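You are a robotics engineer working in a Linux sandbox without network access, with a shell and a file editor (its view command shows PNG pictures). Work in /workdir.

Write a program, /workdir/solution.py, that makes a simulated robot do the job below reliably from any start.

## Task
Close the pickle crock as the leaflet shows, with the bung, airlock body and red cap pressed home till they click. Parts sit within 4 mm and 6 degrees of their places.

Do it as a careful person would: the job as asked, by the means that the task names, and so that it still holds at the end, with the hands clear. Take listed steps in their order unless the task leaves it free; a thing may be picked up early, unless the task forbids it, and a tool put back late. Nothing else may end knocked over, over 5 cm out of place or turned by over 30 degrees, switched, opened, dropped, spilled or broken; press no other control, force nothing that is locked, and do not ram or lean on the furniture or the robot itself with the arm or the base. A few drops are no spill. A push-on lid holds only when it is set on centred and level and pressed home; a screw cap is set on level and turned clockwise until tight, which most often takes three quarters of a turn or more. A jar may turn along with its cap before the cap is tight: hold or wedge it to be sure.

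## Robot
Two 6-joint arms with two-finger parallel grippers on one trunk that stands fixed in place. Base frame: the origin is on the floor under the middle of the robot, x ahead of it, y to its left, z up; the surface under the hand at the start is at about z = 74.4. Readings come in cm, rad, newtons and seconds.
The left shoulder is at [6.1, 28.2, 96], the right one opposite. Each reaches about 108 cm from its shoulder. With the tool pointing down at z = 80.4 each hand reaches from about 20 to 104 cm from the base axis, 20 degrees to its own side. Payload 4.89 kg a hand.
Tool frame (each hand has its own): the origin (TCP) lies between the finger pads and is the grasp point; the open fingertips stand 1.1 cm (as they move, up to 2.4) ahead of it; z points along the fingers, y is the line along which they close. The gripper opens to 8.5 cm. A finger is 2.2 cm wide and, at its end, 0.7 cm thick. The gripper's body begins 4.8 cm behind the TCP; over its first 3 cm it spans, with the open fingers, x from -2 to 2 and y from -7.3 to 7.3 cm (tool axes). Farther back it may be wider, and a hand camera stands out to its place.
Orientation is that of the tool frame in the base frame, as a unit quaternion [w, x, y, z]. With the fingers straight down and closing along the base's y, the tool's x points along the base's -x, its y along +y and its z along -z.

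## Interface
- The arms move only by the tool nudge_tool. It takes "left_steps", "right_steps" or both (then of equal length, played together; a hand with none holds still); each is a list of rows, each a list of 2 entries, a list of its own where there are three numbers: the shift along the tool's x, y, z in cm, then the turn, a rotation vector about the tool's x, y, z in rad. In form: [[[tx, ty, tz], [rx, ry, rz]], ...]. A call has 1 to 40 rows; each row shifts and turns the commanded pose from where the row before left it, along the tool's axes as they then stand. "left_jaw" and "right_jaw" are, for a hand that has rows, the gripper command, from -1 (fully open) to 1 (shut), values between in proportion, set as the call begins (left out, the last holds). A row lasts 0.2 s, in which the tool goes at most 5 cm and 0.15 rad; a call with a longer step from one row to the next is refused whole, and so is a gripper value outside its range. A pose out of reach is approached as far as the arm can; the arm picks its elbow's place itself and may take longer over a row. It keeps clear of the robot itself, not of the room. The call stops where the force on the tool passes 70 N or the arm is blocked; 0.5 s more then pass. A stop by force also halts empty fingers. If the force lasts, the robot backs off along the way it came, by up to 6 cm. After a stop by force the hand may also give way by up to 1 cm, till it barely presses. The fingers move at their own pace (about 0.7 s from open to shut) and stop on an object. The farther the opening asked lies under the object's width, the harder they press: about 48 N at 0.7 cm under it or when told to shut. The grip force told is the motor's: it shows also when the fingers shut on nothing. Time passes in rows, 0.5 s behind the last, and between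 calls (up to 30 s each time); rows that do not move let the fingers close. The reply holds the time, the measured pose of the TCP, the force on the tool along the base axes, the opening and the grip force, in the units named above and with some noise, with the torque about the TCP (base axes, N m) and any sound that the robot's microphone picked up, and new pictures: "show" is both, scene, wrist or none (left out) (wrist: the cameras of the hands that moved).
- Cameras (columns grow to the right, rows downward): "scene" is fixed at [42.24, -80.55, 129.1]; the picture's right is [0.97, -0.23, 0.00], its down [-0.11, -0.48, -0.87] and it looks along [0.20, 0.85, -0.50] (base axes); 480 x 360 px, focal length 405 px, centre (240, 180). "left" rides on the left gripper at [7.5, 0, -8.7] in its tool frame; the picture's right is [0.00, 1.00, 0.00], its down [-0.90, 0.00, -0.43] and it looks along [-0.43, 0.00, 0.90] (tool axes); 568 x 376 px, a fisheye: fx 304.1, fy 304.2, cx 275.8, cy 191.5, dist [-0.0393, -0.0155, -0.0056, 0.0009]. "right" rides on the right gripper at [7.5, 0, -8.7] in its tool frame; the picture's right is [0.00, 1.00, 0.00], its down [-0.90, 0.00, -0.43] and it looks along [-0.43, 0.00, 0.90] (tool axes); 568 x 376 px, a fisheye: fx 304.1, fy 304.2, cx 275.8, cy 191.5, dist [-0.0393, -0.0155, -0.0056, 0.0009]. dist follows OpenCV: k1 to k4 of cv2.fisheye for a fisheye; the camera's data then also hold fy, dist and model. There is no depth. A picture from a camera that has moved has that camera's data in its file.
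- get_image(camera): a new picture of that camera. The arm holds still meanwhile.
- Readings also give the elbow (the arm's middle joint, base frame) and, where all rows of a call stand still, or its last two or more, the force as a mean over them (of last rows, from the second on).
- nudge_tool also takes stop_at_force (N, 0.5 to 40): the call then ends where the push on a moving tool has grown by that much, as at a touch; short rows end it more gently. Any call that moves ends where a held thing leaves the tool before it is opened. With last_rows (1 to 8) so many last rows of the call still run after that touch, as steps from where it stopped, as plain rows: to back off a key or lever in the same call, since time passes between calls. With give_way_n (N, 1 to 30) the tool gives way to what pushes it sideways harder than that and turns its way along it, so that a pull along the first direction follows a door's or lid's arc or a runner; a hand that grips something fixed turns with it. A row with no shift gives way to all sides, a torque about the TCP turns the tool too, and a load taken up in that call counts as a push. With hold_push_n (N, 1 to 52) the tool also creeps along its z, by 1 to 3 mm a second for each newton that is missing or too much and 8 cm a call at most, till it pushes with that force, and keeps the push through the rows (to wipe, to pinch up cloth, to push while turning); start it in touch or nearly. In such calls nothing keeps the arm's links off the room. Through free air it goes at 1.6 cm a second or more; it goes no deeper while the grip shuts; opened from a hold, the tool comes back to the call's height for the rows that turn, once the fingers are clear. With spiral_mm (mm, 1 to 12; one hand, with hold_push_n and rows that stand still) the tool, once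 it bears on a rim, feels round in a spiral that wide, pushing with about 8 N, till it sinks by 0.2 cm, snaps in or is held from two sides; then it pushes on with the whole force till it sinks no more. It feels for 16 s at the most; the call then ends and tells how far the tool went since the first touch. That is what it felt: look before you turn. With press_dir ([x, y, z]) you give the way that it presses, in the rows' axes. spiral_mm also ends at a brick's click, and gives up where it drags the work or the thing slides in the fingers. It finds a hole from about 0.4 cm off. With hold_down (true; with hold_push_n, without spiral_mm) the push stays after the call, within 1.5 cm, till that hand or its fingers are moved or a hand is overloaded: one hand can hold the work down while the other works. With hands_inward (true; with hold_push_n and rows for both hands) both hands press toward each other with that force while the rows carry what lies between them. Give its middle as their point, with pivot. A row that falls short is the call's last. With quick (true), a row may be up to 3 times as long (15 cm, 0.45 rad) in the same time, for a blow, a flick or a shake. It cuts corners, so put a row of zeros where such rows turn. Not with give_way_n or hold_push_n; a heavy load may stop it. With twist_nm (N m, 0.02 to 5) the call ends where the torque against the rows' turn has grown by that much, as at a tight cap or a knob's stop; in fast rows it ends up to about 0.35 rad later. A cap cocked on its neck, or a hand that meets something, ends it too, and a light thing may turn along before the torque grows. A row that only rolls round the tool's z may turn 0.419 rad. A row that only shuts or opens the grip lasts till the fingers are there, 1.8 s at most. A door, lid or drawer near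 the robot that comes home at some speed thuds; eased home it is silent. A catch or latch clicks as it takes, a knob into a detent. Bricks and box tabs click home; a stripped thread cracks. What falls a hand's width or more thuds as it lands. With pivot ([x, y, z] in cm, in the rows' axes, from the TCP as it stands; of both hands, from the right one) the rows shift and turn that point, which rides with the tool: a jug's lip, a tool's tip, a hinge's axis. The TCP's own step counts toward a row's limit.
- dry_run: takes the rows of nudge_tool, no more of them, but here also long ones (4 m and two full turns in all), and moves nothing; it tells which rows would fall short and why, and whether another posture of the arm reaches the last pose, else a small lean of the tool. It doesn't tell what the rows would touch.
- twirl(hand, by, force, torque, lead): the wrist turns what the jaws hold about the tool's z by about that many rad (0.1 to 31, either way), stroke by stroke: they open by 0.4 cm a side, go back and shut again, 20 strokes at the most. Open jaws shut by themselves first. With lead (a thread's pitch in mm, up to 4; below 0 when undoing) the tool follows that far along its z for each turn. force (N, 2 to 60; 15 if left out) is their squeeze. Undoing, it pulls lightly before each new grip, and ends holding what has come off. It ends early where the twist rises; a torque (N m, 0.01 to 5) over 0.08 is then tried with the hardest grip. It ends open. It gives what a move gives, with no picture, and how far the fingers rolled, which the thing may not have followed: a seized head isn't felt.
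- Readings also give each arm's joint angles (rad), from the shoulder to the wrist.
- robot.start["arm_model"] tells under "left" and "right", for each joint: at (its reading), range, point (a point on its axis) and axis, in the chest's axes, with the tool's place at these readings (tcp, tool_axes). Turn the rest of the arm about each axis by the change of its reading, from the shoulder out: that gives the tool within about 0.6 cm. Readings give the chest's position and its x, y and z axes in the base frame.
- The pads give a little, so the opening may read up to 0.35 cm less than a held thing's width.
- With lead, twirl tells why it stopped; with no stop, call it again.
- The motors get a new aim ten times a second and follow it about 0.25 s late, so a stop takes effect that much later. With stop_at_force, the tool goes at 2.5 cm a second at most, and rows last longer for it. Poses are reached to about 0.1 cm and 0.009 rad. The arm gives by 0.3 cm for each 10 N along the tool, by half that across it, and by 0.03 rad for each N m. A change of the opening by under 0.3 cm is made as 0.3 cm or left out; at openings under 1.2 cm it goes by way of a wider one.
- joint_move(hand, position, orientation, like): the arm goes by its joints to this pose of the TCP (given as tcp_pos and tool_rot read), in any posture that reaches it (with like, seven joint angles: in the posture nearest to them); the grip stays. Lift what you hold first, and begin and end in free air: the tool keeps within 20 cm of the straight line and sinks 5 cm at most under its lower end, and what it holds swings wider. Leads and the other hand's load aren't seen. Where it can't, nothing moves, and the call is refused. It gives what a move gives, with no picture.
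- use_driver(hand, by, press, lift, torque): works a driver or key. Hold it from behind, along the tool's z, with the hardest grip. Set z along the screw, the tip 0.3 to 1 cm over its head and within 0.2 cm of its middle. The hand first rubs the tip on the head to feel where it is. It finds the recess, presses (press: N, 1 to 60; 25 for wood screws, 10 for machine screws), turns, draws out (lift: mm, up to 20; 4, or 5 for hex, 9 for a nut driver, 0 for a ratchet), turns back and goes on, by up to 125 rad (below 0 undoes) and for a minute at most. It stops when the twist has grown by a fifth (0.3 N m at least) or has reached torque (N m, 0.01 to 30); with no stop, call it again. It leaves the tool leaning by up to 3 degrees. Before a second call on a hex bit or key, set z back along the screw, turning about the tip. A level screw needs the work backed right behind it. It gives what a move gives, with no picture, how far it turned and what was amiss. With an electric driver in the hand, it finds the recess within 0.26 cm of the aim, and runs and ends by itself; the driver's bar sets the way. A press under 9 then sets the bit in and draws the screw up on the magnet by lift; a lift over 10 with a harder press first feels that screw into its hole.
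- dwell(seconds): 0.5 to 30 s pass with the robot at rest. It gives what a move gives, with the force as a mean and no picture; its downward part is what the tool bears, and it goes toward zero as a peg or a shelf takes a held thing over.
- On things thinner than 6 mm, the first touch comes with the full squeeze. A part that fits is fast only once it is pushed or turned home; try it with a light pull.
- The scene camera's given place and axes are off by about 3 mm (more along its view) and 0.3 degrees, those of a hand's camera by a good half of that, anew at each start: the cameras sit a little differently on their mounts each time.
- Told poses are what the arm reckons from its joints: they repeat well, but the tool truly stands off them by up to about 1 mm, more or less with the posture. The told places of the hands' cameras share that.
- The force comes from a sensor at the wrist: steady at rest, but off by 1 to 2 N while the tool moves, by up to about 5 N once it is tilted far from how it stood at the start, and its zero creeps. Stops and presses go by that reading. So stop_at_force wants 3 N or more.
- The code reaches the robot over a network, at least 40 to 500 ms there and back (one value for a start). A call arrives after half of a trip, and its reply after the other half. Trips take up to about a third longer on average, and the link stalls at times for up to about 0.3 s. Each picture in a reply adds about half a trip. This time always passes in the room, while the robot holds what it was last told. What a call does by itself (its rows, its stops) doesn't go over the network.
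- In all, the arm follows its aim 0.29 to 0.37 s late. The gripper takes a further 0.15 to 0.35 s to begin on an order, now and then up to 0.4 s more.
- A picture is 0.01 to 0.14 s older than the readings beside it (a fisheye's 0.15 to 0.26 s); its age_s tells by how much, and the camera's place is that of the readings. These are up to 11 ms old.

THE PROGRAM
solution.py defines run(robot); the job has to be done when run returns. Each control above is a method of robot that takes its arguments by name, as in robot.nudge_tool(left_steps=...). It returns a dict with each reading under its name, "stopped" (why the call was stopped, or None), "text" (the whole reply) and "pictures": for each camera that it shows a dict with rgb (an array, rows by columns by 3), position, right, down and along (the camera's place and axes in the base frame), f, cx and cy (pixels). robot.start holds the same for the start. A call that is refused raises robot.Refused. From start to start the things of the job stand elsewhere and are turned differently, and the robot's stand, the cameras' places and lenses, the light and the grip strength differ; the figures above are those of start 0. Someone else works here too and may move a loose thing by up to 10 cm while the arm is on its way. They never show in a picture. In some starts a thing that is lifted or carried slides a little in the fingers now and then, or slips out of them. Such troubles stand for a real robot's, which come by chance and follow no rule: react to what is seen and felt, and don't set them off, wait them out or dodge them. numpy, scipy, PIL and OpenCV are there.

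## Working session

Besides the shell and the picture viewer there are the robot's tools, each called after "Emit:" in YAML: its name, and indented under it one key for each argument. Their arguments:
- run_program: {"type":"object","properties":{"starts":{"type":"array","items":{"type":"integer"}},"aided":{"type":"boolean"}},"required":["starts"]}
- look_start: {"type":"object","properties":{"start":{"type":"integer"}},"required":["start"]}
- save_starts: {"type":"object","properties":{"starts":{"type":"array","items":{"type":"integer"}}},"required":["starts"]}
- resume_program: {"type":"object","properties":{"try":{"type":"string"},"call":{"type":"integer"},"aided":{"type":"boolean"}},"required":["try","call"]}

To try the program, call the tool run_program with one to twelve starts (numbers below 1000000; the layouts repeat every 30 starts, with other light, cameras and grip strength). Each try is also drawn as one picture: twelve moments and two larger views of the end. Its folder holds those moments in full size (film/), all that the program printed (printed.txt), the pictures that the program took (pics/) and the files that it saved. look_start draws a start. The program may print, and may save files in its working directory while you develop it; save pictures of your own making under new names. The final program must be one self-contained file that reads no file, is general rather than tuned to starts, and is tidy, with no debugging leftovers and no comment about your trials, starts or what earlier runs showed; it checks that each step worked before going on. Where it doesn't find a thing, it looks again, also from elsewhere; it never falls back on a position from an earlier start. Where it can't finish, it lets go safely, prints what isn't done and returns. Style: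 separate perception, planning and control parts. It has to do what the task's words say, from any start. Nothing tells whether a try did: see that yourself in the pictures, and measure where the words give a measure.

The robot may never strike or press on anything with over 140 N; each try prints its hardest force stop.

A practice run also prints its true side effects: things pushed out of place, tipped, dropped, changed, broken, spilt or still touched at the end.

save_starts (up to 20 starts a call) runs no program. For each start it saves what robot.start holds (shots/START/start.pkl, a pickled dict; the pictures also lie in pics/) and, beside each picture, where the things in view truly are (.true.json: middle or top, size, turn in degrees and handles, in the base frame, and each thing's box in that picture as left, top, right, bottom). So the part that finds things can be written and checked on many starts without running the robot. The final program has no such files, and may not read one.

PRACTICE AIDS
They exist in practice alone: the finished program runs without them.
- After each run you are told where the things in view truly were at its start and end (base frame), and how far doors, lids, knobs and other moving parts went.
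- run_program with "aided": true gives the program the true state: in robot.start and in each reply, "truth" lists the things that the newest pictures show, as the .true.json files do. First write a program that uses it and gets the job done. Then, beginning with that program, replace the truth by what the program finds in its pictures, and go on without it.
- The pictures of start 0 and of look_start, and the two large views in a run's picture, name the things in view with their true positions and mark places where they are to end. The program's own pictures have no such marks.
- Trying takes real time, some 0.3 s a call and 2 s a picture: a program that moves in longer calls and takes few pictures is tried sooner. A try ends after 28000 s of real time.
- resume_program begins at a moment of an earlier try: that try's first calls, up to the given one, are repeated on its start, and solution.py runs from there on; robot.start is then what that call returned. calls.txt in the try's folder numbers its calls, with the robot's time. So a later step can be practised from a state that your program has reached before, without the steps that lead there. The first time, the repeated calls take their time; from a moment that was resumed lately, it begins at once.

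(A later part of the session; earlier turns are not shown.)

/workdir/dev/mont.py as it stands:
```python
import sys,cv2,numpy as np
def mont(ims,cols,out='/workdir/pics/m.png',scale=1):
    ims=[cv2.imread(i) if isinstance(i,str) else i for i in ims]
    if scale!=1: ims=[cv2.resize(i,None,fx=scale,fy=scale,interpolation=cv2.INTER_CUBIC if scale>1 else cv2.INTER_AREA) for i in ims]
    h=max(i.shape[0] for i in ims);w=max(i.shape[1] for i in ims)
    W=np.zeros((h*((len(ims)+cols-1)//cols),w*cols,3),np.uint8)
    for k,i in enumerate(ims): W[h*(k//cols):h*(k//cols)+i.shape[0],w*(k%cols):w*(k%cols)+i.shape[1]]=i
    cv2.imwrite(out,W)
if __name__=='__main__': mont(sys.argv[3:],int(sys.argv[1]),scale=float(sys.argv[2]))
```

```bash
cd /workdir && cat dev/lib.py | head -150; cat dev/b9.py; cat dev/lst.py; cat dev/py; ls shots | tr '\n' ' '
```

```text
import glob,pickle,sys,json,time,types
import numpy as np
src=''.join(open(f).read() for f in sorted(glob.glob('/workdir/src/*.py')))
open('/workdir/dev/sol.py','w').write(src)
from sol import *
import sol
from mont import mont
np.set_printoptions(suppress=True,precision=3,linewidth=170)
def q2R(q): return Rotation.from_quat([q[1],q[2],q[3],q[0]]).as_matrix()
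TOLD={'left':np.array([7.409,.028,-8.643]),'right':np.array([7.659,.072,-8.795])}
NAMES={'pickle crock':CROCK,'brine plate':PLATE,'crock weight':WEIGHT,'crock gasket':GASKET,'crock lid':LID,'airlock float':FLOAT,'rubber bung':BUNG,'airlock body':BODY,'airlock cap':CAP,'airlock holder':HOLDER}
def mkview(pic,h,mount,w=8.5):
    tool=told_camera(pic).times(Pose(TOLD[h],CAMERA_AXES.T).inverse())
    return View(pic,tool.times(mount),tool,w)
def tthing(t):
    sh=NAMES[t['name']]; R=turn(UP*np.radians(t['yaw']))@turn(X*np.radians(-t['tilt'])) if t['tilt']>20 else np.eye(3)
    return Thing(sh,Pose(np.array(t['centre'])-R[:,2]*sh.height/2,R))
def tablez(T): return np.mean([t['centre'][2]-t['size'][2]/2 for t in T if t['tilt']==0 and t['name'] in NAMES and t['foot_top_z'][0]<76])
def draw(view,things,blockers=(),s=1,im=None,col=(0,255,255),crop=None):
    if im is None: im=cv2.resize(view.picture['rgb'][...,::-1],None,fx=s,fy=s,interpolation=cv2.INTER_CUBIC)
    for t in things:
        for p in view.project(outline(t,view,blockers)[0]): cv2.circle(im,tuple((((p+.5)*s-.5)*16).astype(int).tolist()),12 if s>1.5 else 6,col,-1,cv2.LINE_AA,4)
    if crop is not None:
        c=view.project(things[0].middle)*s; im=cv2.getRectSubPix(im,(crop,crop),tuple(c.tolist()))
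    return im
def survey(d):
    v=pickle.load(open(d+'/views.pkl','rb')); V=[]
    for h in SIDES:
        m=find_mount([r['pictures'][h] for r in v]); V+=[mkview(r['pictures'][h],h,m) for r in v]
    T={(t['name'],round(t['centre'][0]/3),round(t['centre'][1]/3)):t for r in v for t in r['truth']}
    return V,list(T.values())
from lst import truth
def true_scene(s):
    T=truth(s); z=tablez(T)
    things=[tthing(t) for t in T if t['name'] in NAMES]
    fx=[t for t in things if t.shape is HOLDER]
    for t in T:
        if 'leaf' in t['name']:
            R=turn(UP*np.radians(t['yaw']+90)); fx.append(Thing(LEAFLET,Pose(at_height(np.array(t['centre'])-R[:,0]*9.65,z),R)))
    crock=[t for t in things if t.shape is CROCK][0]
    return Scene(crock,[],[t for t in things if t.shape not in (CROCK,HOLDER)],fx), pickle.load(open(f'/workdir/shots/{s}/start.pkl','rb'))
def yt(R):
    z=R[:,2]; y=R[:,1]; yaw=np.arctan2(-y[0],y[1]); Q=turn(-UP*yaw)@R@TOOL_DOWN
    return f'y{np.degrees(yaw):.0f} t{np.degrees(np.arctan2(Q[0,2],Q[2,2])):.0f}'
SH={s.name:s for s in (CROCK,PLATE,WEIGHT,GASKET,LID,BUNG,BODY,FLOAT,CAP,HOLDER,LEAFLET)}
def unraw(t): return t and Thing(SH[t[0]],Pose(t[1],t[2]))
class Rec:
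    def __init__(s,d,r,mounts): s.__dict__.update(r); s.d=d; s.mounts=mounts; s.held=unraw(r['held']); s.stack=[unraw(t) for t in r['stack'] or []]; s.loose=[unraw(t) for t in r['loose'] or []]
    def pic(s,c):
        if 'rgb' in s.rep['pictures'][c]: return dict(s.rep['pictures'][c],rgb=cv2.imdecode(s.rep['pictures'][c]['rgb'],1))
        return dict(s.rep['pictures'][c],rgb=np.ascontiguousarray(cv2.imread(f'{s.d}/pics/{s.num}_{c}.png')[...,::-1]))
    def view(s,h=None):
        h=h or s.side; p=s.pic(h)
        if h=='scene': return View(p,told_camera(p))
        tool=Pose(np.array(s.rep[h+'_tcp_pos']),told_camera(p).R@CAMERA_AXES)
        return View(p,tool.times(Pose(*s.mounts[h])),tool,s.rep[h+'_grip_width'])
    def true(s,shape,near=None):
        T=[t for t in s.rep.get('truth') or [] if NAMES.get(t['name']) is shape]
        if not T: return None
        return min(T,key=lambda t:0 if near is None else norm(np.array(t['centre'])-near))
def recs(pat):
    out=[]
    for d in sorted(glob.glob('/workdir/runs/'+pat)):
        try: D=pickle.load(open(d+'/rec.pkl','rb'))
        except FileNotFoundError: continue
        nums=sorted({f.split('/')[-1].split('_')[0] for f in glob.glob(d+'/pics/*.png')},key=int)[1:]
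        out+=[Rec(d,dict(r,num=k),D['mounts']) for r,k in zip(D['rec'],nums[-len(D['rec']):])]
    return out
def label(im,t): cv2.putText(im,t,(3,14),0,.5,(0,0,255),1,cv2.LINE_AA); return im
SH[WORKTOP.name]=WORKTOP
def planner_of(r):
    s=int(r.d.split('start')[-1])%30
    P=Planner(pickle.load(open(f'/workdir/shots/{s}/start.pkl','rb')))
    P.scene=Scene(r.stack[0],r.stack[1:],r.loose,[unraw(t) for t in r.fixtures]); return P
from lib import *
# offline: plan every step on true scenes, with the whole scene and each part moved about
rng=np.random.default_rng(int(sys.argv[1])); MOVE=float(sys.argv[2])
for s in map(int,sys.argv[3:]):
    sc,start=true_scene(s); P=Planner(start); P.scene=sc; out=[]; busy='left'; t0=time.time()
    d=at_height(rng.normal(size=3),0)*1.5*(MOVE>0); sc.crock=sc.crock.shifted(d); sc.loose=[t.shifted(d) for t in sc.loose]; sc.fixtures=[t.shifted(d) for t in sc.fixtures]
    here=parking(busy)
    if MOVE<0:
        sc.crock=sc.crock.shifted(X*-MOVE); sc.loose=[t.shifted(X*-MOVE*.7) for t in sc.loose]; sc.fixtures=[t.shifted(X*-MOVE) for t in sc.fixtures]
    for st in STEPS:
        if not sc.loose_parts(st.shape): sc.fitted.append(seat_of(st,sc)); continue
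        part=sc.loose_parts(st.shape)[0]
        for _ in range(30*(MOVE>0)):
            q=part.shifted(heading(rng.uniform(0,7))*rng.uniform(0,MOVE))
            if min(footprint_gap(t,q.middle) for t in sc.things([part]))>max(q.shape.radius,3.6*q.on_its_side)+.5: part=sc.update(part,q); break
        for k in range(5):
            tr=P.transfer(part,st,busy)
            if tr is None: out.append(f'{st.name}:NONE{part.middle.round(0)}'); sc.update(part,None); break
            if tr.side!=busy:
                if not P.route(busy,here,parking(busy),8.5): out.append(st.name+':NOPARK')
                busy=tr.side; here=parking(busy)
            hov=tr.grasp.shifted(UP*HOVER)
            if not P.route(busy,here,hov,tr.opening): out.append(st.name+':NOWAYTO')
            held=in_tool(part,tr.grasp); sc.update(part,None); w=GRIPS[st.shape].width
            if tr.stopover:
                pose=tr.grasp.shifted(tr.stopover.middle-part.middle) if tr.makeshift else P.stopover_pose(busy,st,held,tr.stopover,hov)
                if pose is None: out.append(st.name+':NOROOM'); break
                here=pose.shifted(UP*HOVER)
                if not P.route(busy,hov,here,w,held): out.append(st.name+':NOWAYSTOP')
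                part=in_base(held,pose); sc.loose.append(part); out.append(st.name[-5:]+('~' if tr.makeshift else ''))
            else:
                here=sighting(st,tool_for(held,seat_of(st,sc),YAWS[P.seating_costs(busy,st,held).argmin()]))
                if not P.route(busy,hov,here,w,held): out.append(st.name+':NOWAYSEAT')
                break
        else: out.append('LOOP'); sc.update(part,None)
        sc.fitted.append(seat_of(st,sc))
    if out: print(s,*out,f'{time.time()-t0:.0f}s',flush=True)
import json,pickle,glob
def truth(s):
    d={}
    for c in ['scene','left','right']:
        for t in json.load(open(f'/workdir/shots/{s}/pics/000_{c}.true.json'))['things']:
            d.setdefault((t['name'],tuple(t['centre'])),dict(t,cams=''))['cams']+=c[0]
    return list(d.values())
if __name__=='__main__':
  for s in range(32):
    st=pickle.load(open(f'/workdir/shots/{s}/start.pkl','rb'))
    print('==',s,st['left_tcp_pos'],st['right_tcp_pos'],st['pictures']['scene']['position'],st['chest position'])
    for t in sorted(truth(s),key=lambda t:t['name']):
        print('  ',t['name'],t['centre'],t['size'],t['yaw'],t['tilt'],t['foot_top_z'],t['cams'],{k:v for k,v in t.items() if k not in('name','centre','size','yaw','tilt','foot_top_z','box','cams')} or '')
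#!/bin/bash
cd /workdir/dev; PYTHONPATH=.:$PYTHONPATH python "${@:-/tmp/p.py}"
0 1 10 11 12 13 14 15 16 17 18 19 2 20 21 22 23 24 25 26 27 28 29 3 30 300 301 302 303 304 305 306 307 308 309 31 310 311 312 313 314 315 316 317 318 319 32 320 321 322 323 324 325 326 327 328 329 33 34 35 36 37 38 39 4 5 50001 50002 50003 50004 50005 50006 50007 50008 50009 50010 6 7 8 9 
```

```bash
cd /workdir && cat src/c_find.py
```

```text
def ramp(value, zero, one):
    return np.clip((value - zero) / (one - zero), 0, 1)


def likeness(colour, rgb):
    """How much (0 to 1) balanced picture values look like a named colour."""
    r, g, b = np.moveaxis(np.log((rgb + 10) / (TABLE_RGB + 10).astype(np.float32)), -1, 0)
    if colour == "blue":
        return ramp(b - g, 0.1, 0.28) * ramp(b - r, 0.05, 0.35)
    if colour == "green":
        return ramp(g - r, 0.04, 0.17) * ramp(g - b, 0.03, 0.12)
    if colour == "red":
        return ramp(r - g, 0.3, 0.6) * ramp(b - g, -0.18, -0.04)
    if colour == "orange":
        return ramp(r - g, 0.3, 0.55) * ramp(g - b, 0.03, 0.18) * ramp(r, -0.4, -0.1)
    if colour == "brown":
        return ramp(r - g, 0.2, 0.45) * ramp(g - b, -0.06, 0.08)
    if colour == "wood":
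        return ramp(g - b, 0.07, 0.18) * ramp(r - g, 0.55, 0.4) * ramp(r - g, 0.05, 0.12) * ramp(g, -0.35, -0.1)
    if colour == "black":
        return ramp(np.maximum(np.maximum(r, g), b), -0.45, -0.8)
    if colour == "white":
        return ramp(np.minimum(r - 0.12, b), -0.02, 0.2) * ramp(r - g, 0.04, 0.11)
    if colour == "teal":
        return ramp(r - g, 0.16, 0.03) * ramp(g, -0.7, -0.25)
    if colour == "paper":
        return ramp(r - g, 0.04, 0.12)
    return ramp(abs(r - g), 0.26, 0.16) * ramp(abs(b - g), 0.2, 0.12) * ramp(g, -0.9, -0.6)


def resting_ways(shape, point, table):
    """The ways a part can rest at a place on the table: the usual ones and those after a fall."""
    standing = upright(shape, point, table)

    def leaning(lean, yaws):
        return [standing.turned(turn(UP * yaw) @ turn(Y * lean)).resting(table) for yaw in yaws]

    around = np.radians(np.arange(0, 360, 10))
    if shape is BODY:
        return leaning(np.pi / 2, around), leaning(np.pi, [0])
    if shape is FLOAT:
        return [standing], leaning(np.pi, [0]) + leaning(np.pi / 2, around)
    if shape is BUNG:
        return [standing], leaning(np.pi, [0]) + leaning(np.pi / 2, around) + leaning(1.0, around)
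    if shape is CAP:
        return [standing], leaning(np.pi, [0]) + leaning(np.pi / 2, around)
    if shape is WEIGHT:
        return [standing], leaning(np.pi / 2, around[:18])
    if shape is PLATE:
        return [standing], [way.shifted(at_height(point - way.pose.p, 0)) for way in leaning(2.37, around)]
    return [standing], []


def stem_score(body, view, blockers):
    """How clearly the two sides of the airlock body's stem show."""
    spoke = STEM_RADIUS * unit(np.cross(UP, body.pose.inward(view.camera.p)))
    sides = Shape("stem", BODY.colour, edges=tuple((side + UP * 0.1, side + UP * 1.9) for side in (spoke, -spoke)))
    barrel = Thing(Shape("barrel", tubes=BODY.tubes[2:]), body.pose)
    shifts = grid(0.2, 0.04, view.camera.R[:, 0], view.camera.R[:, 1])
    return edge_scores(Thing(sides, body.pose), [view], shifts, [barrel, *blockers]).max()


def right_way_round(part, views, blockers=(), margin=0.0):
    """A part as it was fitted, or flipped if it is the airlock body and its stem shows better at the other end."""
    if part.shape is not BODY:
        return part
    gain = sum(stem_score(part.flipped(), view, blockers) - stem_score(part, view, blockers) for view in views)
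    return part.flipped() if gain > margin else part


def right_way_up(part, views):
    """A part as it was fitted in close views; a cap or float is upside down just if the rim of its mouth shows."""
    if part.shape not in (CAP, FLOAT) or np.sin(part.lean) > 0.6:
        return part
    standing, upside_down = sorted((part, part.flipped().resting(part.bottom)), key=lambda way: way.lean)
    mouth = Thing(Shape("mouth", rims=part.shape.rims[:1]), upside_down.pose)
    shows = np.mean([edge_scores(mouth, [view], grid(0.1, 0.025)).max() for view in views]) > 0.21
    return upside_down if shows else standing


class TableMap:
    """Several views laid over each other on a level grid, to search the worktop for things."""

    CELL = 0.4
    XS, YS = np.arange(22, 122, CELL), np.arange(-86, 86, CELL)

    def __init__(self, views, table, blockers=()):
        self.views, self.table, self.blockers = views, table, blockers
        self.cells = np.stack([*np.meshgrid(self.XS, self.YS, indexing="ij"),
                               np.full((len(self.XS), len(self.YS)), table)], -1)
        self.levels = {}

    def layers(self, height):
        """Each view's colours and weights on the grid, at a height over the table."""
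        if height not in self.levels:
            points = self.cells + UP * height
            self.levels[height] = []
            for view in self.views:
                ray = view.camera.p - points
                weight = view.sees(points, self.blockers) * unit(ray)[..., 2] * 40 / np.maximum(norm(ray), 30)
                self.levels[height].append((sample(view.colours, view.project(points)), weight))
        return self.levels[height]

    def evidence(self, colour, height):
        total, weights = 0, 0.05
        for rgb, weight in self.layers(height):
            total = total + weight * (self.sheen(rgb) if colour == "glass" else likeness(colour, rgb))
            weights = weights + weight
        return (total / weights).astype(np.float32)

    @staticmethod
    def sheen(rgb):
        """Clear plastic shows as a patch a little bluer, and in streaks lighter, than the worktop round it."""
        def over_ground(values, scale):
            coded = np.clip(values * scale + 128, 0, 255).astype(np.uint8)
            return (coded.astype(np.float32) - cv2.medianBlur(coded, 27)) / scale

        _, g, b = np.moveaxis(np.log((rgb + 10) / 166), -1, 0)
        bluer, lighter = over_ground(b - g, 600), over_ground(g, 200)
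        return (ramp(bluer + 0.1 * np.clip(lighter, -0.1, 0.15), 0.005, 0.035) * ramp(bluer, 0.2, 0.12)
                * likeness("dull", rgb))

    def disc_mean(self, values, inner, outer):
        ticks = np.arange(-int(outer / self.CELL), int(outer / self.CELL) + 1) * self.CELL
        radius = np.hypot(*np.meshgrid(ticks, ticks))
        kernel = ((radius >= inner) & (radius <= outer)).astype(np.float32)
        return cv2.filter2D(values, -1, kernel / kernel.sum(), borderType=cv2.BORDER_CONSTANT)

    def candidates(self, shape, others, count=4):
        """Places where the shape's colour stands out from the worktop, best first, with a rating."""
        height = 14.0 if shape is CROCK else 1.3
        radius = {BODY: 2.2, HOLDER: 3.8, FLOAT: 1.3}.get(shape, shape.radius)
        colour = self.evidence(shape.colour, height)
        rating = self.disc_mean(colour, 5.5 if shape in (CROCK, GASKET) else 0, radius)
        rating -= self.disc_mean(colour, radius + 1.2, radius + 2.6)
        if shape is GASKET:
            rating -= self.disc_mean(colour, 0, 4.5)
        rating *= self.disc_mean(self.evidence("dull", height), radius + 1.2, radius + 3.5)
        for other in others:
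            gap = footprint_gap(other, self.cells)
            in_ring = (other.shape is GASKET) & (gap < -2 - radius)
            rating *= ramp(gap, 1.5, 6) if other.shape is WORKTOP else (gap > 0.6 * radius) | in_ring
        peaks = np.argwhere((rating == ndimage.maximum_filter(rating, 11)) & (rating > 0.04))
        peaks = sorted(map(tuple, peaks), key=lambda cell: -rating[cell])[:count]
        return [(self.cells[cell], rating[cell]) for cell in peaks if rating[cell] > 0.3 * rating[peaks[0]]]

    def find(self, shape, others=()):
        """The best match of a round part that is none of the others, or None."""
        best, best_rating = None, 0
        for point, rating in self.candidates(shape, others):
            thing, score = self.fit_at(shape, point, fallen=0.75)
            if score > least_score(shape) and score * np.sqrt(rating) > best_rating:
                best, best_rating = thing, score * np.sqrt(rating)
        return best

    def fit_at(self, shape, point, fallen=0.95):
        """The best fit of a part near a point, with its score; a fallen part's score counts less."""
        views = [view for view in self.views if view.sees(point + UP * [[1], [shape.height]], self.blockers).any()]
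        views = sorted(views, key=lambda view: norm(view.camera.p - point))[:5]
        shifts = grid(2.4 if shape is BODY else max(1.5, 0.35 * shape.radius), 0.2)
        fits = []
        for guesses, favour in zip(resting_ways(shape, point, self.table), (1.0, fallen)):
            if guesses:
                thing = best_match(guesses, views, shifts, self.blockers)
                thing = refine(thing, views, (1, 1, 0, 0, 0, 0.2), self.blockers)
                if thing.on_its_side:
                    thing = right_way_round(thing, views, self.blockers)
                    thing = refine(thing, views, (1, 1, 0, 0, 0, 0.2), self.blockers)
                fits.append((thing, favour * edge_score(thing, views, self.blockers)))
        return max(fits, key=lambda fit: fit[1])

    def blind_spot(self, things, near, tried):
        """A free place on the worktop that the views show badly: near a point and away from those tried."""
        blind = np.exp(-sum(weight for _, weight in self.layers(1.3)))
        for thing in things:
            blind *= footprint_gap(thing, self.cells) > 1
        for place in tried:
            blind *= norm(self.cells - place) > 12
        rating = self.disc_mean(blind, 0, 2.5) / (1 + (norm(self.cells - near) / 20) ** 2)
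        return self.cells[np.unravel_index(rating.argmax(), rating.shape)]

    def find_crock(self):
        """The crock with its height left free, which also tells the level of the table."""
        fits = []
        for point, _ in self.candidates(CROCK, (), 3):
            guesses = [upright(CROCK, point, self.table + rise) for rise in np.arange(-2.0, 1.7, 0.4)]
            views = sorted(self.views, key=lambda view: norm(view.camera.p + 15 * X - point))[:5]
            crock = refine(best_match(guesses, views, grid(2.0, 0.25)), self.views, (1, 1, 1, 0, 0, 0))
            fits.append((crock, edge_score(crock, self.views)))
        crock, score = max(fits, key=lambda fit: fit[1], default=(None, 0))
        return crock if score > least_score(CROCK) else None

    def find_holder(self, others):
        places = [point for point, rating in self.candidates(HOLDER, others, 1) if rating > 0.15]
        return upright(HOLDER, places[0], self.table) if places else None

    def find_worktop(self):
        """The worktop in front of the robot, found by its front and side edges, where its colour ends."""
        seen = sum(weight for _, weight in self.layers(0.0)) > 0.2
        cells, colour = self.cells[seen], self.evidence(WORKTOP.colour, 0.0)[seen]

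        def rises(direction, places):
            """How clearly the colour sets in at lines across a direction."""
            along = cells @ direction
            order = along.argsort()
            marks = np.searchsorted(along[order], places + np.array([[-2.0], [0.0], [2.0]]))
            sums, counts = np.diff(np.r_[0, colour[order].cumsum()][marks], axis=0), np.diff(marks, axis=0)
            return np.diff(sums / (counts + 1), axis=0)[0] * counts.min(0)

        fronts, middles = np.arange(22, 56, self.CELL), np.arange(-30, 30, self.CELL)
        guesses = []
        for R in turn(UP * np.radians(np.arange(-25, 25.1, 0.5))[:, None]):
            front = rises(R[:, 0], fronts)
            sides = rises(R[:, 1], middles - WORKTOP_HALF_WIDTH) - rises(R[:, 1], middles + WORKTOP_HALF_WIDTH)
            origin = R @ [fronts[front.argmax()], middles[sides.argmax()], self.table]
            guesses.append((front.max() + sides.max(), Pose(origin, R)))
        return Thing(WORKTOP, max(guesses, key=lambda guess: guess[0])[1])

    def find_leaflet(self, worktop):
        """The leaflet, found by its lower edge: a wide strip of paper with worktop before and beside it."""
        paper = self.evidence("paper", 1.3)
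        ahead, aside, _ = np.moveaxis(worktop.pose.inward(self.cells), -1, 0)
        rear = (ahead > WORKTOP_DEPTH / 2) & (ahead < WORKTOP_DEPTH) & (abs(aside) < WORKTOP_HALF_WIDTH / 2)
        ticks = np.arange(-70, 71) * self.CELL
        offsets = np.stack([*np.meshgrid(ticks, ticks, indexing="ij"), np.zeros((141, 141))], -1)
        guesses = []
        for yaw in np.radians(np.arange(-36, 37, 2)):
            ahead, aside, _ = np.moveaxis(offsets @ turn(UP * yaw), -1, 0)
            within, strip = abs(aside) < LEAFLET_HALF_WIDTH, (ahead > 0) & (ahead < 6)
            zones = (strip & within, (ahead < 0) & (ahead > -4) & within, strip & ~within & (abs(aside) < 26))
            kernel = sum(share * zone / zone.sum() for share, zone in zip((1, -0.6, -0.4), zones))
            rating = cv2.filter2D(paper, -1, kernel.astype(np.float32), borderType=cv2.BORDER_REPLICATE)
            cell = np.unravel_index((rating * rear).argmax(), rating.shape)
            guesses.append((rating[cell], Thing(LEAFLET, Pose(self.cells[cell], turn(UP * yaw)))))
        rating, leaflet = max(guesses, key=lambda guess: guess[0])
        if rating < 0.2:
            return None
        turned = [leaflet.turned(turn(UP * yaw)) for yaw in np.radians(np.arange(-3, 3.1, 1))]
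        return refine(best_match(turned, self.views, grid(2.4, 0.3), self.blockers), self.views,
                      (1, 1, 0, 0, 0, 0.1), self.blockers)


def least_score(shape):
    """The least share of a shape's outline that has to show for it to count as seen."""
    return 0.09 if shape is BODY else 0.2


def footprint_gap(thing, points):
    """How far points lie, seen from above, outside the ground that a thing covers, or inside the worktop."""
    ahead, aside, _ = np.moveaxis(thing.pose.inward(points), -1, 0)
    if thing.shape is WORKTOP:
        return np.min([ahead, WORKTOP_DEPTH - ahead, WORKTOP_HALF_WIDTH - abs(aside)], 0)
    if thing.shape is LEAFLET:
        return np.maximum(-ahead, abs(aside) - LEAFLET_HALF_WIDTH)
    reach = max(thing.shape.radius, np.sin(thing.lean) * thing.shape.height / 2)
    return norm((points - thing.middle)[..., :2]) - reach


def find_near(thing, views, reach, blockers=(), rise=0.0):
    """A resting thing within reach of where it is expected, or None; rise frees its height."""
    guesses = [thing.shifted(UP * rise * way) for way in ((0, 1, -1) if rise else (0,))]
    if thing.on_its_side:
        guesses = [thing.turned(turn(UP * yaw)) for yaw in np.radians(np.arange(-9, 10, 3))]
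    found = best_match(guesses, views, grid(reach, max(0.08, reach / 16)), blockers)
    found = refine(found, views, (1, 1, rise, 0, 0, 0.2 * thing.on_its_side), blockers)
    return found if edge_score(found, views, blockers) > least_score(thing.shape) else None


def fit_freely(shape, middle, floor, views, blockers):
    """The best fit of a part near a point and above a floor, however it leans, with its score."""
    standing = upright(shape, middle, middle[2] - shape.height / 2)
    leans = np.arange(0, 0.8, 0.15) if shape in DISCS else np.pi / 10 * np.arange(6 if shape is WEIGHT else 11)
    guesses = [standing.turned(turn(heading(yaw) * lean)) for lean in leans
               for yaw in np.linspace(0, 2 * np.pi, int(20 * np.sin(lean)) + 1, endpoint=False)]
    shifts = np.concatenate([grid(1.25, 0.25) + UP * rise for rise in np.arange(-1.2, 1.3, 0.4)])
    parts = matches(guesses, views, shifts, blockers)[:12]
    for _ in range(2):
        parts = [refine(part, views, (1, 1, 1, 0.3, 0.3, 0.3), blockers) for part in parts]
    scores = [edge_score(part, views, blockers) * (part.bottom > floor - 0.4) for part in parts]
    return right_way_up(right_way_round(parts[np.argmax(scores)], views, blockers, 0.1), views), max(scores)


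def across_sight(thing, found, views):
    """A picture tells little along its line of sight, so a small shift counts only across that line."""
    shift = found.middle - thing.middle
    sight = unit(thing.point(thing.shape.height) - views[0].camera.p)
    return found if norm(shift) > 0.8 else thing.shifted(at_height(shift - (shift @ sight) * sight, 0))


def find_in_hand(expected, view):
    """A carried part: where it is expected, unless it has clearly slid or also turned in the fingers."""
    tool = view.tool
    views = [view.narrowed(min(1.0, (view.opening + 0.05) / (2 * BUNG.radius))) if expected.shape is BUNG else view]
    pivot = tool.outward(UP * (fingertip(view.opening) - 0.6))
    shifts = grid(1.2, 0.08, tool.R[:, 0], tool.R[:, 2])
    turned = [expected.turned(turn(tool.R[:, 1] * tilt), pivot) for tilt in np.radians(np.arange(-18, 19, 3))]
    ways = ((expected, (0.01, 0.01, 0.01, 0, 0.002, 0), 1.35),
            (best_match([expected], views, shifts, doubt=0.2), (0.1, 0.05, 0.1, 0, 0.002, 0), 1.2),
            (best_match(turned, views, shifts, doubt=0.2), (0.2, 0.05, 0.2, 0.005, 0.1, 0.005), 1.0))
    fits = [(refine(guess, views, freedom, frame=tool.R, pivot=pivot), favour) for guess, freedom, favour in ways]
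    part = max(fits, key=lambda fit: fit[1] * edge_score(fit[0], views))[0]
    return right_way_round(part, views, margin=0.14)


def colour_share(thing, views, blockers=()):
    """How much (0 to 1) a round thing's colour shows where the thing is taken to be."""
    ring = np.array([heading(yaw) for yaw in np.linspace(0, 2 * np.pi, 24, endpoint=False)])
    points = thing.pose.outward(np.concatenate([ring * (inner + outer) / 2 + UP * high
                                                for inner, outer, _, high in thing.shape.tubes]))
    shares = [likeness(thing.shape.colour, sample(view.colours, view.project(points)))[view.sees(points, blockers)]
              for view in views]
    return np.concatenate([*shares, [0.0]]).mean()


def showing_through(part, views, stack):
    """The share of the stack's edges that still show where a part would hide them."""
    sums = np.zeros(2)
    for thing in stack:
        others = [other for other in stack if other is not thing]
        for blockers, sign in ((others, 1), (others + [part], -1)):
            sums += sign * np.hstack(edge_support(thing, views, NO_SHIFT, blockers))
    return sums[0] / (sums[1] + FEW_POINTS)


def find_on_crock(seat, views, top, stack):
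    """A part that was let go over its seat: in it, hanging askew, or lying at the height top. None if absent."""
    shape = seat.shape
    askew = [seat.resting(top)] + [seat.turned(turn(heading(yaw) * lean)).resting(seat.pose.p[2])
                                   for yaw in np.radians(np.arange(0, 360, 30)) for lean in (0.06, 0.12, 0.2)]
    best, best_score = None, 0.65 * least_score(shape)
    for guesses, shifts, favour in (([seat], grid(0.5, 0.07), 1.2), (askew, grid(1.8, 0.15), 1.0)):
        part = refine(best_match(guesses, views, shifts, stack), views, (1, 1, 0.1, 0.02, 0.02, 0), stack)
        score = favour * (edge_score(part, views, stack) - 0.55 * showing_through(part, views, stack))
        if score > best_score and (shape not in (GASKET, FLOAT) or colour_share(part, views, stack) > 0.25):
            best, best_score = part, score
    return best


@dataclass
class Scene:
    """What is known: the crock with the parts set in it, the loose parts, and what is to be left alone."""
    crock: Thing
    fitted: list
    loose: list
    fixtures: list

    @property
    def table(self):
        return self.crock.pose.p[2]

    @property
    def stack(self):
        return [self.crock, *self.fitted]

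    def chart(self, views, level=0.0):
        """A map of the worktop, or of a level over it, as far as the views show it past the crock and the leaflet."""
        return TableMap(views, self.table + level, self.stack + self.fixed(LEAFLET))

    def fixed(self, shape):
        return [thing for thing in self.fixtures if thing.shape is shape]

    def things(self, without=()):
        return [thing for thing in self.stack + self.loose + self.fixtures if thing not in without]

    def fitted_part(self, shape):
        return next((part for part in self.fitted if part.shape is shape), None)

    def loose_parts(self, shape):
        return [part for part in self.loose if part.shape is shape]

    def on_crock(self, part):
        return part.middle[2] > self.table + CROCK.height / 2

    def move_crock(self, crock):
        """Take over a new measure of the crock; its foot gives the level of the table."""
        shift = crock.pose.p - self.crock.pose.p
        self.fitted = [part.shifted(shift) for part in self.fitted]
        self.loose = [part.shifted(shift * UP) for part in self.loose]
        self.crock = crock

    def update(self, part, found):
        """Put a new measure of a loose part in its place; with None, take the part off the table."""
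        self.loose.remove(min((thing for thing in self.loose if thing.shape is part.shape),
                              key=lambda thing: norm(thing.middle - part.middle)))
        self.loose += [found] if found else []
        return found

    def crock_elsewhere(self, view, held):
        """The crock's best match within the distance that it may have been moved, with its score."""
        guesses = [self.crock.shifted(shift) for shift in grid(10.5, 3)]
        crock = refine(best_match(guesses, [view], grid(2.2, 0.2), held), [view], (1, 1, 0, 0, 0, 0), held)
        inside = [part.shifted(crock.pose.p - self.crock.pose.p) for part in self.fitted]
        return crock, edge_score(crock, [view], inside + held) * (len(outline(crock, view)[0]) > 2 * FEW_POINTS)

    def follow_crock(self, views, held):
        """Take over the crock's new place if the views show it clearly elsewhere."""
        staying = 0
        for view in views:
            doubt = 0.02 * norm(view.camera.p - self.crock.middle)
            shifts = grid(doubt, doubt / 10, view.camera.R[:, 0], view.camera.R[:, 1])
            staying = max(staying, edge_scores(self.crock, [view], shifts, self.fitted + held).max())
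        if staying < 1.5 * least_score(CROCK):
            crock, score = max((self.crock_elsewhere(view, held) for view in views), key=lambda fit: fit[1])
            if score > 1.4 * max(staying, least_score(CROCK)):
                self.move_crock(crock)

    def refit(self, views, blockers, guide=CROCK):
        """Measure the crock, and the guiding part in it, from close by; tells whether either was seen.

        While the crock is bare, enough of it shows to tell its distance too.
        """
        bare = self.fitted_part(GASKET) is None
        crock = find_near(self.crock, views, 1.2, self.fitted + blockers, rise=0.2 * bare)
        if crock:
            self.move_crock(crock if bare else across_sight(self.crock, crock, views))
        part = self.fitted_part(guide)
        found = part and self.measured(part, views, blockers)
        if found:
            self.fitted[self.fitted.index(part)] = found
        return bool(crock or found)

    def measured(self, part, views, blockers=()):
        """A part in the crock, with its place corrected as far as the views tell; None if they don't show it."""
        found = find_near(part, views, 0.3, [thing for thing in self.stack if thing is not part] + list(blockers))
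        return found and across_sight(part, found, views)


def find_astray(shape, views, scene):
    """A part that has fallen in or on the crock somewhere beside its seat, or None."""
    crock = scene.crock
    bed = scene.fitted_part(LID) or scene.fitted_part(PLATE) or crock
    floor = bed.pose.p[2] + bed.shape.tubes[0][3]
    if shape in DISCS:
        on_rim = upright(shape, crock.middle, scene.table + CROCK.height)
        places = [best_match([on_rim], views, grid(9, 0.25), scene.stack).middle]
    else:
        places = at_height(crock.middle, floor + shape.radius) + grid(5.5, 0.5)
        places = places[footprint_gap(scene.fitted_part(shape) or upright(FLOAT, crock.middle, floor), places) > 0]
        colour = np.min([sample(cv2.GaussianBlur(likeness(shape.colour, view.colours), (0, 0), 6 * shape.radius),
                                view.project(places)) for view in views], 0)
        top = max(part.point(part.shape.height)[2] for part in scene.fitted)
        places = [at_height(crock.middle, top + 0.8), *spread_out(places[np.argsort(-colour)], 1.8, 4)]
    places += [part.middle for part in scene.loose_parts(shape) if scene.on_crock(part)]
    fits = [fit_freely(shape, place, floor, views, scene.stack) for place in places]
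    scores = [(score - 0.55 * showing_through(part, views, scene.stack))
              * (colour_share(part, views, scene.stack) > 0.2) for part, score in fits]
    return fits[np.argmax(scores)][0] if max(scores) > 0.21 else None


def find_closely(expected, views, scene):
    """How a loose part lies: on the table, on the holder or propped up on something. None if it doesn't show."""
    shape, charts = expected.shape, [scene.chart(views)]
    charts += [scene.chart(views, HOLDER.height) for holder in scene.fixed(HOLDER)
               if footprint_gap(holder, expected.middle) < 1]
    places = [place for place, _ in charts[0].candidates(shape, scene.things([expected]), 2)
              if norm(place - expected.middle) < 12] + [expected.middle]
    part, score = max((chart.fit_at(shape, at_height(place, chart.table)) for chart in charts for place in places),
                      key=lambda fit: fit[1])
    if score < 0.3:
        middles = (part.middle, upright(shape, places[0], scene.table).middle)
        propped, propped_score = max((fit_freely(shape, middle + 0.5 * UP, scene.table, views, scene.stack)
                                      for middle in middles), key=lambda fit: fit[1])
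        if propped_score > max(1.6 * score, 0.3):
            return propped
    return right_way_up(part, views) if score > CLOSE_SCORE else None


def read_scene(views, wanted, earlier=None):
    """Find the crock, the wanted shapes and what else stands on the table; None without a crock."""
    crock = TableMap(views, earlier.table if earlier else TABLE_GUESS).find_crock()
    if crock is None:
        return None
    scene = Scene(crock, [], [], [])
    if earlier:
        scene = replace(earlier, loose=[], fixtures=[])
        scene.move_crock(refine(crock.resting(earlier.table), views, (1, 1, 0, 0, 0, 0)))
    chart = scene.chart(views)
    worktop = earlier.fixed(WORKTOP)[0] if earlier else chart.find_worktop()
    scene.fixtures += filter(None, [worktop, chart.find_leaflet(worktop)])
    chart = scene.chart(views)
    for shape in (GASKET, LID, PLATE, WEIGHT, HOLDER, CAP, FLOAT, BUNG, BODY):
        for _ in range(wanted.count(shape)):
            scene.loose += filter(None, [chart.find(shape, scene.things())])
        if shape is HOLDER:
            scene.fixtures += filter(None, [chart.find_holder(scene.things())])
    return scene
```

```bash
cd /workdir && cat src/d_plan.py | head -270
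```

```text
# ======================================================================================
# Planning: the leaflet's steps, reach and clearance, grasps and routes
# ======================================================================================

@dataclass(frozen=True)
class Grip:
    """Where the pads take a part: its width there, the span along its axis, and how far off it."""
    width: float
    low: float
    high: float
    off_axis: float = 0.0
    squeeze: float = 0.9

    @property
    def opening(self):
        return self.width + GRASP_PLAY


GRIPS = {PLATE: Grip(1.56, 2.6, 4.7), WEIGHT: Grip(5.8, 0.55, 1.7), GASKET: Grip(1.15, 0.3, 0.9, off_axis=6.125),
         LID: Grip(4.2, 1.1, 2.9), BUNG: Grip(3.4, 1.4, 2.5, squeeze=0.6), BODY: Grip(3.5, 3.0, 6.2),
         FLOAT: Grip(2.2, 2.2, 3.2, squeeze=0.5), CAP: Grip(4.3, 0.3, 1.4)}


@dataclass(frozen=True)
class Step:
    """A step of the leaflet. The heights are those of the part's foot over the table."""
    name: str
    shape: Shape
    guide: Shape          # what it goes into or onto
    clear: float          # above all that is already in the crock
    entered: float        # below all that a badly aimed part could catch on
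    release: float        # as far down as the fingers can take it
    home: float           # where it ends
    most_tilt: float = 0  # how far the tool may lean from the vertical while setting it in
    snaps: bool = False


STEPS = (Step("brine plate", PLATE, CROCK, 14.6, 8.1, 7.5, 7.5),
         Step("first weight", WEIGHT, PLATE, 14.6, 8.9, 8.1, 7.9),
         Step("second weight", WEIGHT, PLATE, 14.6, 10.3, 9.6, 9.6),
         Step("gasket", GASKET, CROCK, 14.6, 14.5, 14.25, 13.0),
         Step("lid", LID, CROCK, 14.6, 14.35, 13.9, 13.9, most_tilt=0.55),
         Step("bung", BUNG, LID, 16.8, 16.7, 15.6, 15.6, snaps=True),
         Step("airlock body", BODY, BUNG, 18.1, 17.2, 16.1, 16.1, most_tilt=1.1, snaps=True),
         Step("float", FLOAT, BODY, 23.3, 22.0, 21.1, 19.3),
         Step("red cap", CAP, BODY, 23.3, 23.0, 22.45, 22.45, snaps=True))

YAWS = np.radians(np.arange(-180, 180, 15))
HOVER = 5.5
GRASP_PLAY, PINCH_PLAY = 1.6, 0.9
CAP_RELEASES = ((1.0, 0.7), (0.7, 4.9))  # lean and height at which an upturned cap is let go to right it
PARKED_HAND = Shape("other hand", tubes=((0, 11.0, 0, 35.0),))
TRUNK = Shape("trunk", tubes=((0, 17.0, 0, 130.0),))


def parking(side):
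    return Pose(np.array([35.0, 39.0 * SIDES[side], 110.0]), TOOL_DOWN)


def survey_stations(side):
    """High poses from which a hand's camera covers its half of the worktop."""
    places = ((72, 39), (72, 14), (46, 14), (46, 39))
    return [Pose(np.array([x, y * SIDES[side], 108.0]), TOOL_DOWN) for x, y in places]


def tool_rotation(yaw, tilt):
    """Fingers down, tilted toward the camera's side by tilt, then turned about the vertical."""
    return turn(UP * yaw) @ turn(Y * tilt) @ TOOL_DOWN


def yaw_of(tool):
    return np.arctan2(-tool.R[0, 1], tool.R[1, 1])


class Arm:
    """The kinematics of one arm in its elbow-up posture; the right arm is the left one mirrored."""

    def __init__(self, start, side):
        model = start["arm_model"][side]
        self.mirror = np.array([1.0, SIDES[side], 1.0])
        joints = np.array(model["point"]) * self.mirror
        across = np.array(model["axis"][1]) * self.mirror * SIDES[side]
        self.base = joints[0] + np.array(start["chest position"]) * self.mirror
        self.offsets = (joints - joints[0]) @ across
        flat = joints - self.offsets[:, None] * across
        self.upper, self.fore = norm(flat[3] - flat[2]), norm(flat[4] - flat[3])
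        to_tool = np.array(model["tcp"]) * self.mirror - joints[5]
        self.wrist = abs(to_tool @ (np.array(model["axis"][5]) * self.mirror))
        self.hand = np.sqrt(to_tool @ to_tool - self.wrist ** 2)
        self.limits = np.delete(np.array(model["range"]), 2, 0) + [0.08, -0.08]
        self.limits[2, 0], self.limits[4] = 0.25, (0.4, np.pi - 0.4)

    def solve(self, poses):
        """For tool poses: the joint angles, whether they are reached, and points along the links."""
        p, x, z = (np.array(vectors) * self.mirror for vectors in
                   zip(*((pose.p, pose.R[:, 0], pose.axis) for pose in poses)))
        wrist = p - self.hand * z - self.base
        swing = (np.arctan2(wrist[:, 1], wrist[:, 0])
                 - np.arcsin(np.clip(self.offsets[5] / norm(wrist[:, :2]), -1, 1)))
        ahead = np.stack([np.cos(swing), np.sin(swing), 0 * swing], -1)
        across = np.cross(UP, ahead)
        link = unit(np.cross(z, across))
        knuckle = wrist - self.wrist * link
        out, up = (knuckle * ahead).sum(1), knuckle[:, 2]
        bend = np.arccos(np.clip((out ** 2 + up ** 2 - self.upper ** 2 - self.fore ** 2)
                                 / (2 * self.upper * self.fore), -1, 1))
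        lift = np.arctan2(out, up) - np.arctan2(self.fore * np.sin(bend), self.upper + self.fore * np.cos(bend))
        pitch = np.arctan2(-link[:, 2], (link * ahead).sum(1))
        joints = np.stack([-swing, lift, bend, lift + bend - pitch, np.arccos(-(z * across).sum(1).clip(-1, 1)),
                           np.arctan2((x * np.cross(z, link)).sum(1), -(x * link).sum(1))], 1)
        reached = ((joints > self.limits[:, 0]) & (joints < self.limits[:, 1])).all(1) & (out > 8)
        elbow = self.upper * (np.sin(lift)[:, None] * ahead + np.cos(lift)[:, None] * UP)
        fore_end = knuckle - self.offsets[5] * across
        bars = ((elbow + self.offsets[1] * across, elbow, 3), (elbow, fore_end, 10),
                (fore_end + 2 * across, knuckle, 5), (knuckle - 3 * link, wrist, 5), (wrist - 4 * z, wrist + 9 * z, 5))
        links = np.concatenate([np.linspace(*bar, axis=1) for bar in bars], 1)
        return joints, reached, (links + self.base) * self.mirror

    def rotation(self, joints):
        """The tool's axes at these joint angles."""
        ahead, pitch = heading(-joints[0]), joints[1] + joints[2] - joints[3]
        across, link = np.cross(UP, ahead), np.cos(pitch) * ahead - np.sin(pitch) * UP
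        z = np.sin(joints[4]) * np.cross(across, link) - np.cos(joints[4]) * across
        x = np.sin(joints[5]) * np.cross(z, link) - np.cos(joints[5]) * link
        x, z = x * self.mirror, z * self.mirror
        return np.stack([x, np.cross(z, x), z], 1)

    def drawn_in(self, pose):
        """The pose, moved level toward the arm's base as far as is needed to reach it."""
        inward = unit(at_height(self.base * self.mirror - pose.p, 0))
        poses = [pose.shifted(inward * distance) for distance in range(40)]
        return poses[self.solve(poses)[1].argmax()]

    def leg(self, start, goal):
        """Poses along a straight line; the tool turns the way that the wrist's joints allow."""
        joints = self.solve([start, goal])[0]
        change = abs(joints[1] - joints[0])
        swept = sum(norm(rotvec(self.rotation(a).T @ self.rotation(b)))
                    for a, b in zip(np.linspace(*joints, 7), np.linspace(*joints, 7)[1:]))
        count = int(max(norm(goal.p - start.p) / 2.0, swept / 0.06, change[5] / 0.07)) + 1
        return [Pose(p, self.rotation(q)) for p, q in zip(np.linspace(start.p, goal.p, count + 1)[1:-1],
                                                          np.linspace(*joints, count + 1)[1:-1])] + [goal]


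PAD_BALLS = 12


def gripper_balls(opening):
    """Balls (x, y, z, radius) that cover the pads, the rest of the gripper and its camera."""
    tip, inner = fingertip(opening), opening / 2
    fingers = ((0.8, inner + 0.35, tip - 0.35, 0.4), (0.6, inner + 0.65, tip - 1.5, 0.65),
               (0.6, inner + 0.65, tip - 3.0, 0.7), (0.7, inner + 2.0, tip - 5.2, 1.1),
               (0.9, inner / 2 + 3.9, -6.0, 1.25), (0.9, 5.8, -8.2, 1.25), (0.0, 2.0, -7.0, 2.3))
    return np.array([(sx * x, sy * y, z, radius) for x, y, z, radius in fingers for sx in (1, -1) for sy in (1, -1)]
                    + [(0, 0, -12.5, 4.4), (-4.3, 0, -10.2, 2.5), (8.1, 0, -9.9, 2.3), (5.3, 0, -11.6, 1.2)])


def distance_to(thing, points):
    """How far points lie outside a thing; for the worktop, from its walls."""
    x, y, z = np.moveaxis(thing.pose.inward(points), -1, 0)
    if thing.shape is WORKTOP:
        return np.minimum(WORKTOP_DEPTH - x, WORKTOP_HALF_WIDTH - y) + WALL_GAP
    if thing.shape is LEAFLET:
        before = thing.pose.inward(points) @ LEAFLET_FRONT
        return np.max([before, abs(y) - LEAFLET_HALF_WIDTH, z - LEAFLET_HEIGHT], 0) - 0.4
    out = np.hypot(x, y)
    gaps = [np.stack([np.maximum(inner - out, out - outer), np.maximum(low - z, z - high)], -1)
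            for inner, outer, low, high in thing.shape.tubes]
    return np.min([norm(np.maximum(gap, 0)) + np.minimum(gap.max(-1), 0) for gap in gaps], 0)


def standing_grasps(part):
    """Ways to take a part that stands on either end, in groups that leave it sitting alike in the hand."""
    grip, height = GRIPS[part.shape], part.shape.height
    way_up = np.sign(part.pose.axis[2])
    low = grip.low if way_up > 0 else max(height - grip.high, 0.4 * height - 0.3)
    frame = Pose(part.middle, turn(np.cross(UP, way_up * part.pose.axis)))
    groups = []
    for tilt in np.radians([0, -10, -20, -30, -38, -45, -50, 10, 20, 30, 38, 45]):
        for wall in (1, -1) if grip.off_axis else (0,):
            toward_corner = np.clip(1.5 * np.sin(tilt), -0.45, 0.45)
            contact = np.array([-toward_corner, wall * grip.off_axis, fingertip(grip.width)])
            level = low - height / 2 + (PAD_HALF_WIDTH - abs(toward_corner)) * abs(np.sin(tilt))
            rotations = [tool_rotation(yaw, tilt) for yaw in YAWS]
            groups.append([frame.times(Pose(UP * level - R @ contact, R)) for R in rotations])
    return groups


def lying_grasps(part):
    """Ways to take a part that lies on its side, with the fingers slanting toward one of its ends."""
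    shape, axis = part.shape, part.pose.axis
    point = part.point(max(shape.waist, 0.6 * shape.height))
    room = point[2] - part.bottom - 0.4
    groups = []
    for toward_foot in np.radians([45, 52, 38, 30, 20, 10, 0, -15, -30, -45]):
        depth = min(1.1, (room - PAD_HALF_WIDTH * abs(np.sin(toward_foot))) / np.cos(toward_foot))
        for way in (1, -1):
            R = tool_rotation(np.arctan2(way * axis[1], way * axis[0]), way * toward_foot)
            groups.append([Pose(point - R[:, 2] * (fingertip(GRIPS[shape].width) - depth), R)])
    return [] if GRIPS[shape].off_axis else groups


def pinches(part):
    """Makeshift holds on a part however it lies, as (risk, width, tool poses); deep and narrow ones are safest."""
    hull = part.hull(32)
    top = hull[:, 2].max()
    for level in (max(part.middle[2] - 0.6, part.bottom + 0.4), top - 1.1, top - 0.7):
        for yaw in YAWS + np.arctan2(part.pose.axis[1], part.pose.axis[0]):
            turned = hull @ turn(UP * yaw)
            bite = turned[hull[:, 2] > level]
            tip = at_height(turn(UP * yaw) @ (bite.min(0) + bite.max(0)) / 2, level)
            width = np.ptp(bite[:, 1])
            taper = np.ptp(turned[:, 1]) - width
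            poses = [Pose(tip + UP * 0.6 * abs(R[2, 0]) - R[:, 2] * fingertip(width), R)
                     for R in (tool_rotation(yaw, tilt) for tilt in (0, -0.3, 0.3, -0.55, 0.55))
                     if width < FULL_OPENING - PINCH_PLAY]
            if poses:
                yield width + 10 * taper - 3 * (top - level), width, poses


def tool_for(held, target, yaw):
    """The tool pose, turned by yaw, that brings a part held so (in the tool frame) to the target."""
    axis = held.pose.axis
    slant = np.arctan2(axis[0], -axis[2])
    tilt = min(((slant + way * target.lean + np.pi) % (2 * np.pi) - np.pi for way in (1, -1)), key=abs)
    R = tool_rotation(yaw, tilt)
    if target.lean < 0.3:
        R = turn(np.cross(R @ axis, target.pose.axis)) @ R
    return Pose(target.middle - R @ held.middle, R)


def in_tool(part, tool):
    return Thing(part.shape, tool.inverse().times(part.pose))


def in_base(held, tool):
    return Thing(held.shape, tool.times(held.pose))


def carried_along(tool, part, moved):
    """The tool pose that stands to the moved part as the given one stands to the part."""
    return moved.pose.times(part.pose.inverse()).times(tool)


def squared_up(held):
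    """A part in the tool frame as it sits once the pads have closed on it."""
    held = held.turned(turn(np.cross(held.pose.axis, unit(held.pose.axis * [1, 0, 1]))))
    return held.shifted(Y * (np.copysign(GRIPS[held.shape].off_axis, held.middle[1]) - held.middle[1]))


def seat_of(step, scene):
    """Where a step's part belongs: centred on the part that guides it."""
    guide = scene.fitted_part(step.guide) or scene.crock
    return upright(step.shape, guide.point(guide.shape.height), scene.table + step.home)


def sits_in(part, seat):
    """Whether a part as seen sits in its seat. A picture tells a small part's height and lean less well."""
    offset = part.middle - seat.middle
    doubt = max(1.0, 4.0 / part.shape.radius)
    return norm(offset[:2]) < 0.4 and abs(offset[2]) < 0.3 * doubt and part.lean < 0.05 * doubt


def sighting(step, seated):
    """The pose over the seat from which the camera sees the crock past the held part."""
    wide = step.shape in (PLATE, LID)
    back = -unit(at_height(seated.R[:, 0], 0)) * (2.5 if wide else 0)
    return seated.shifted(UP * (step.clear - step.home + (4.0 if wide else 2.0)) + back)
```

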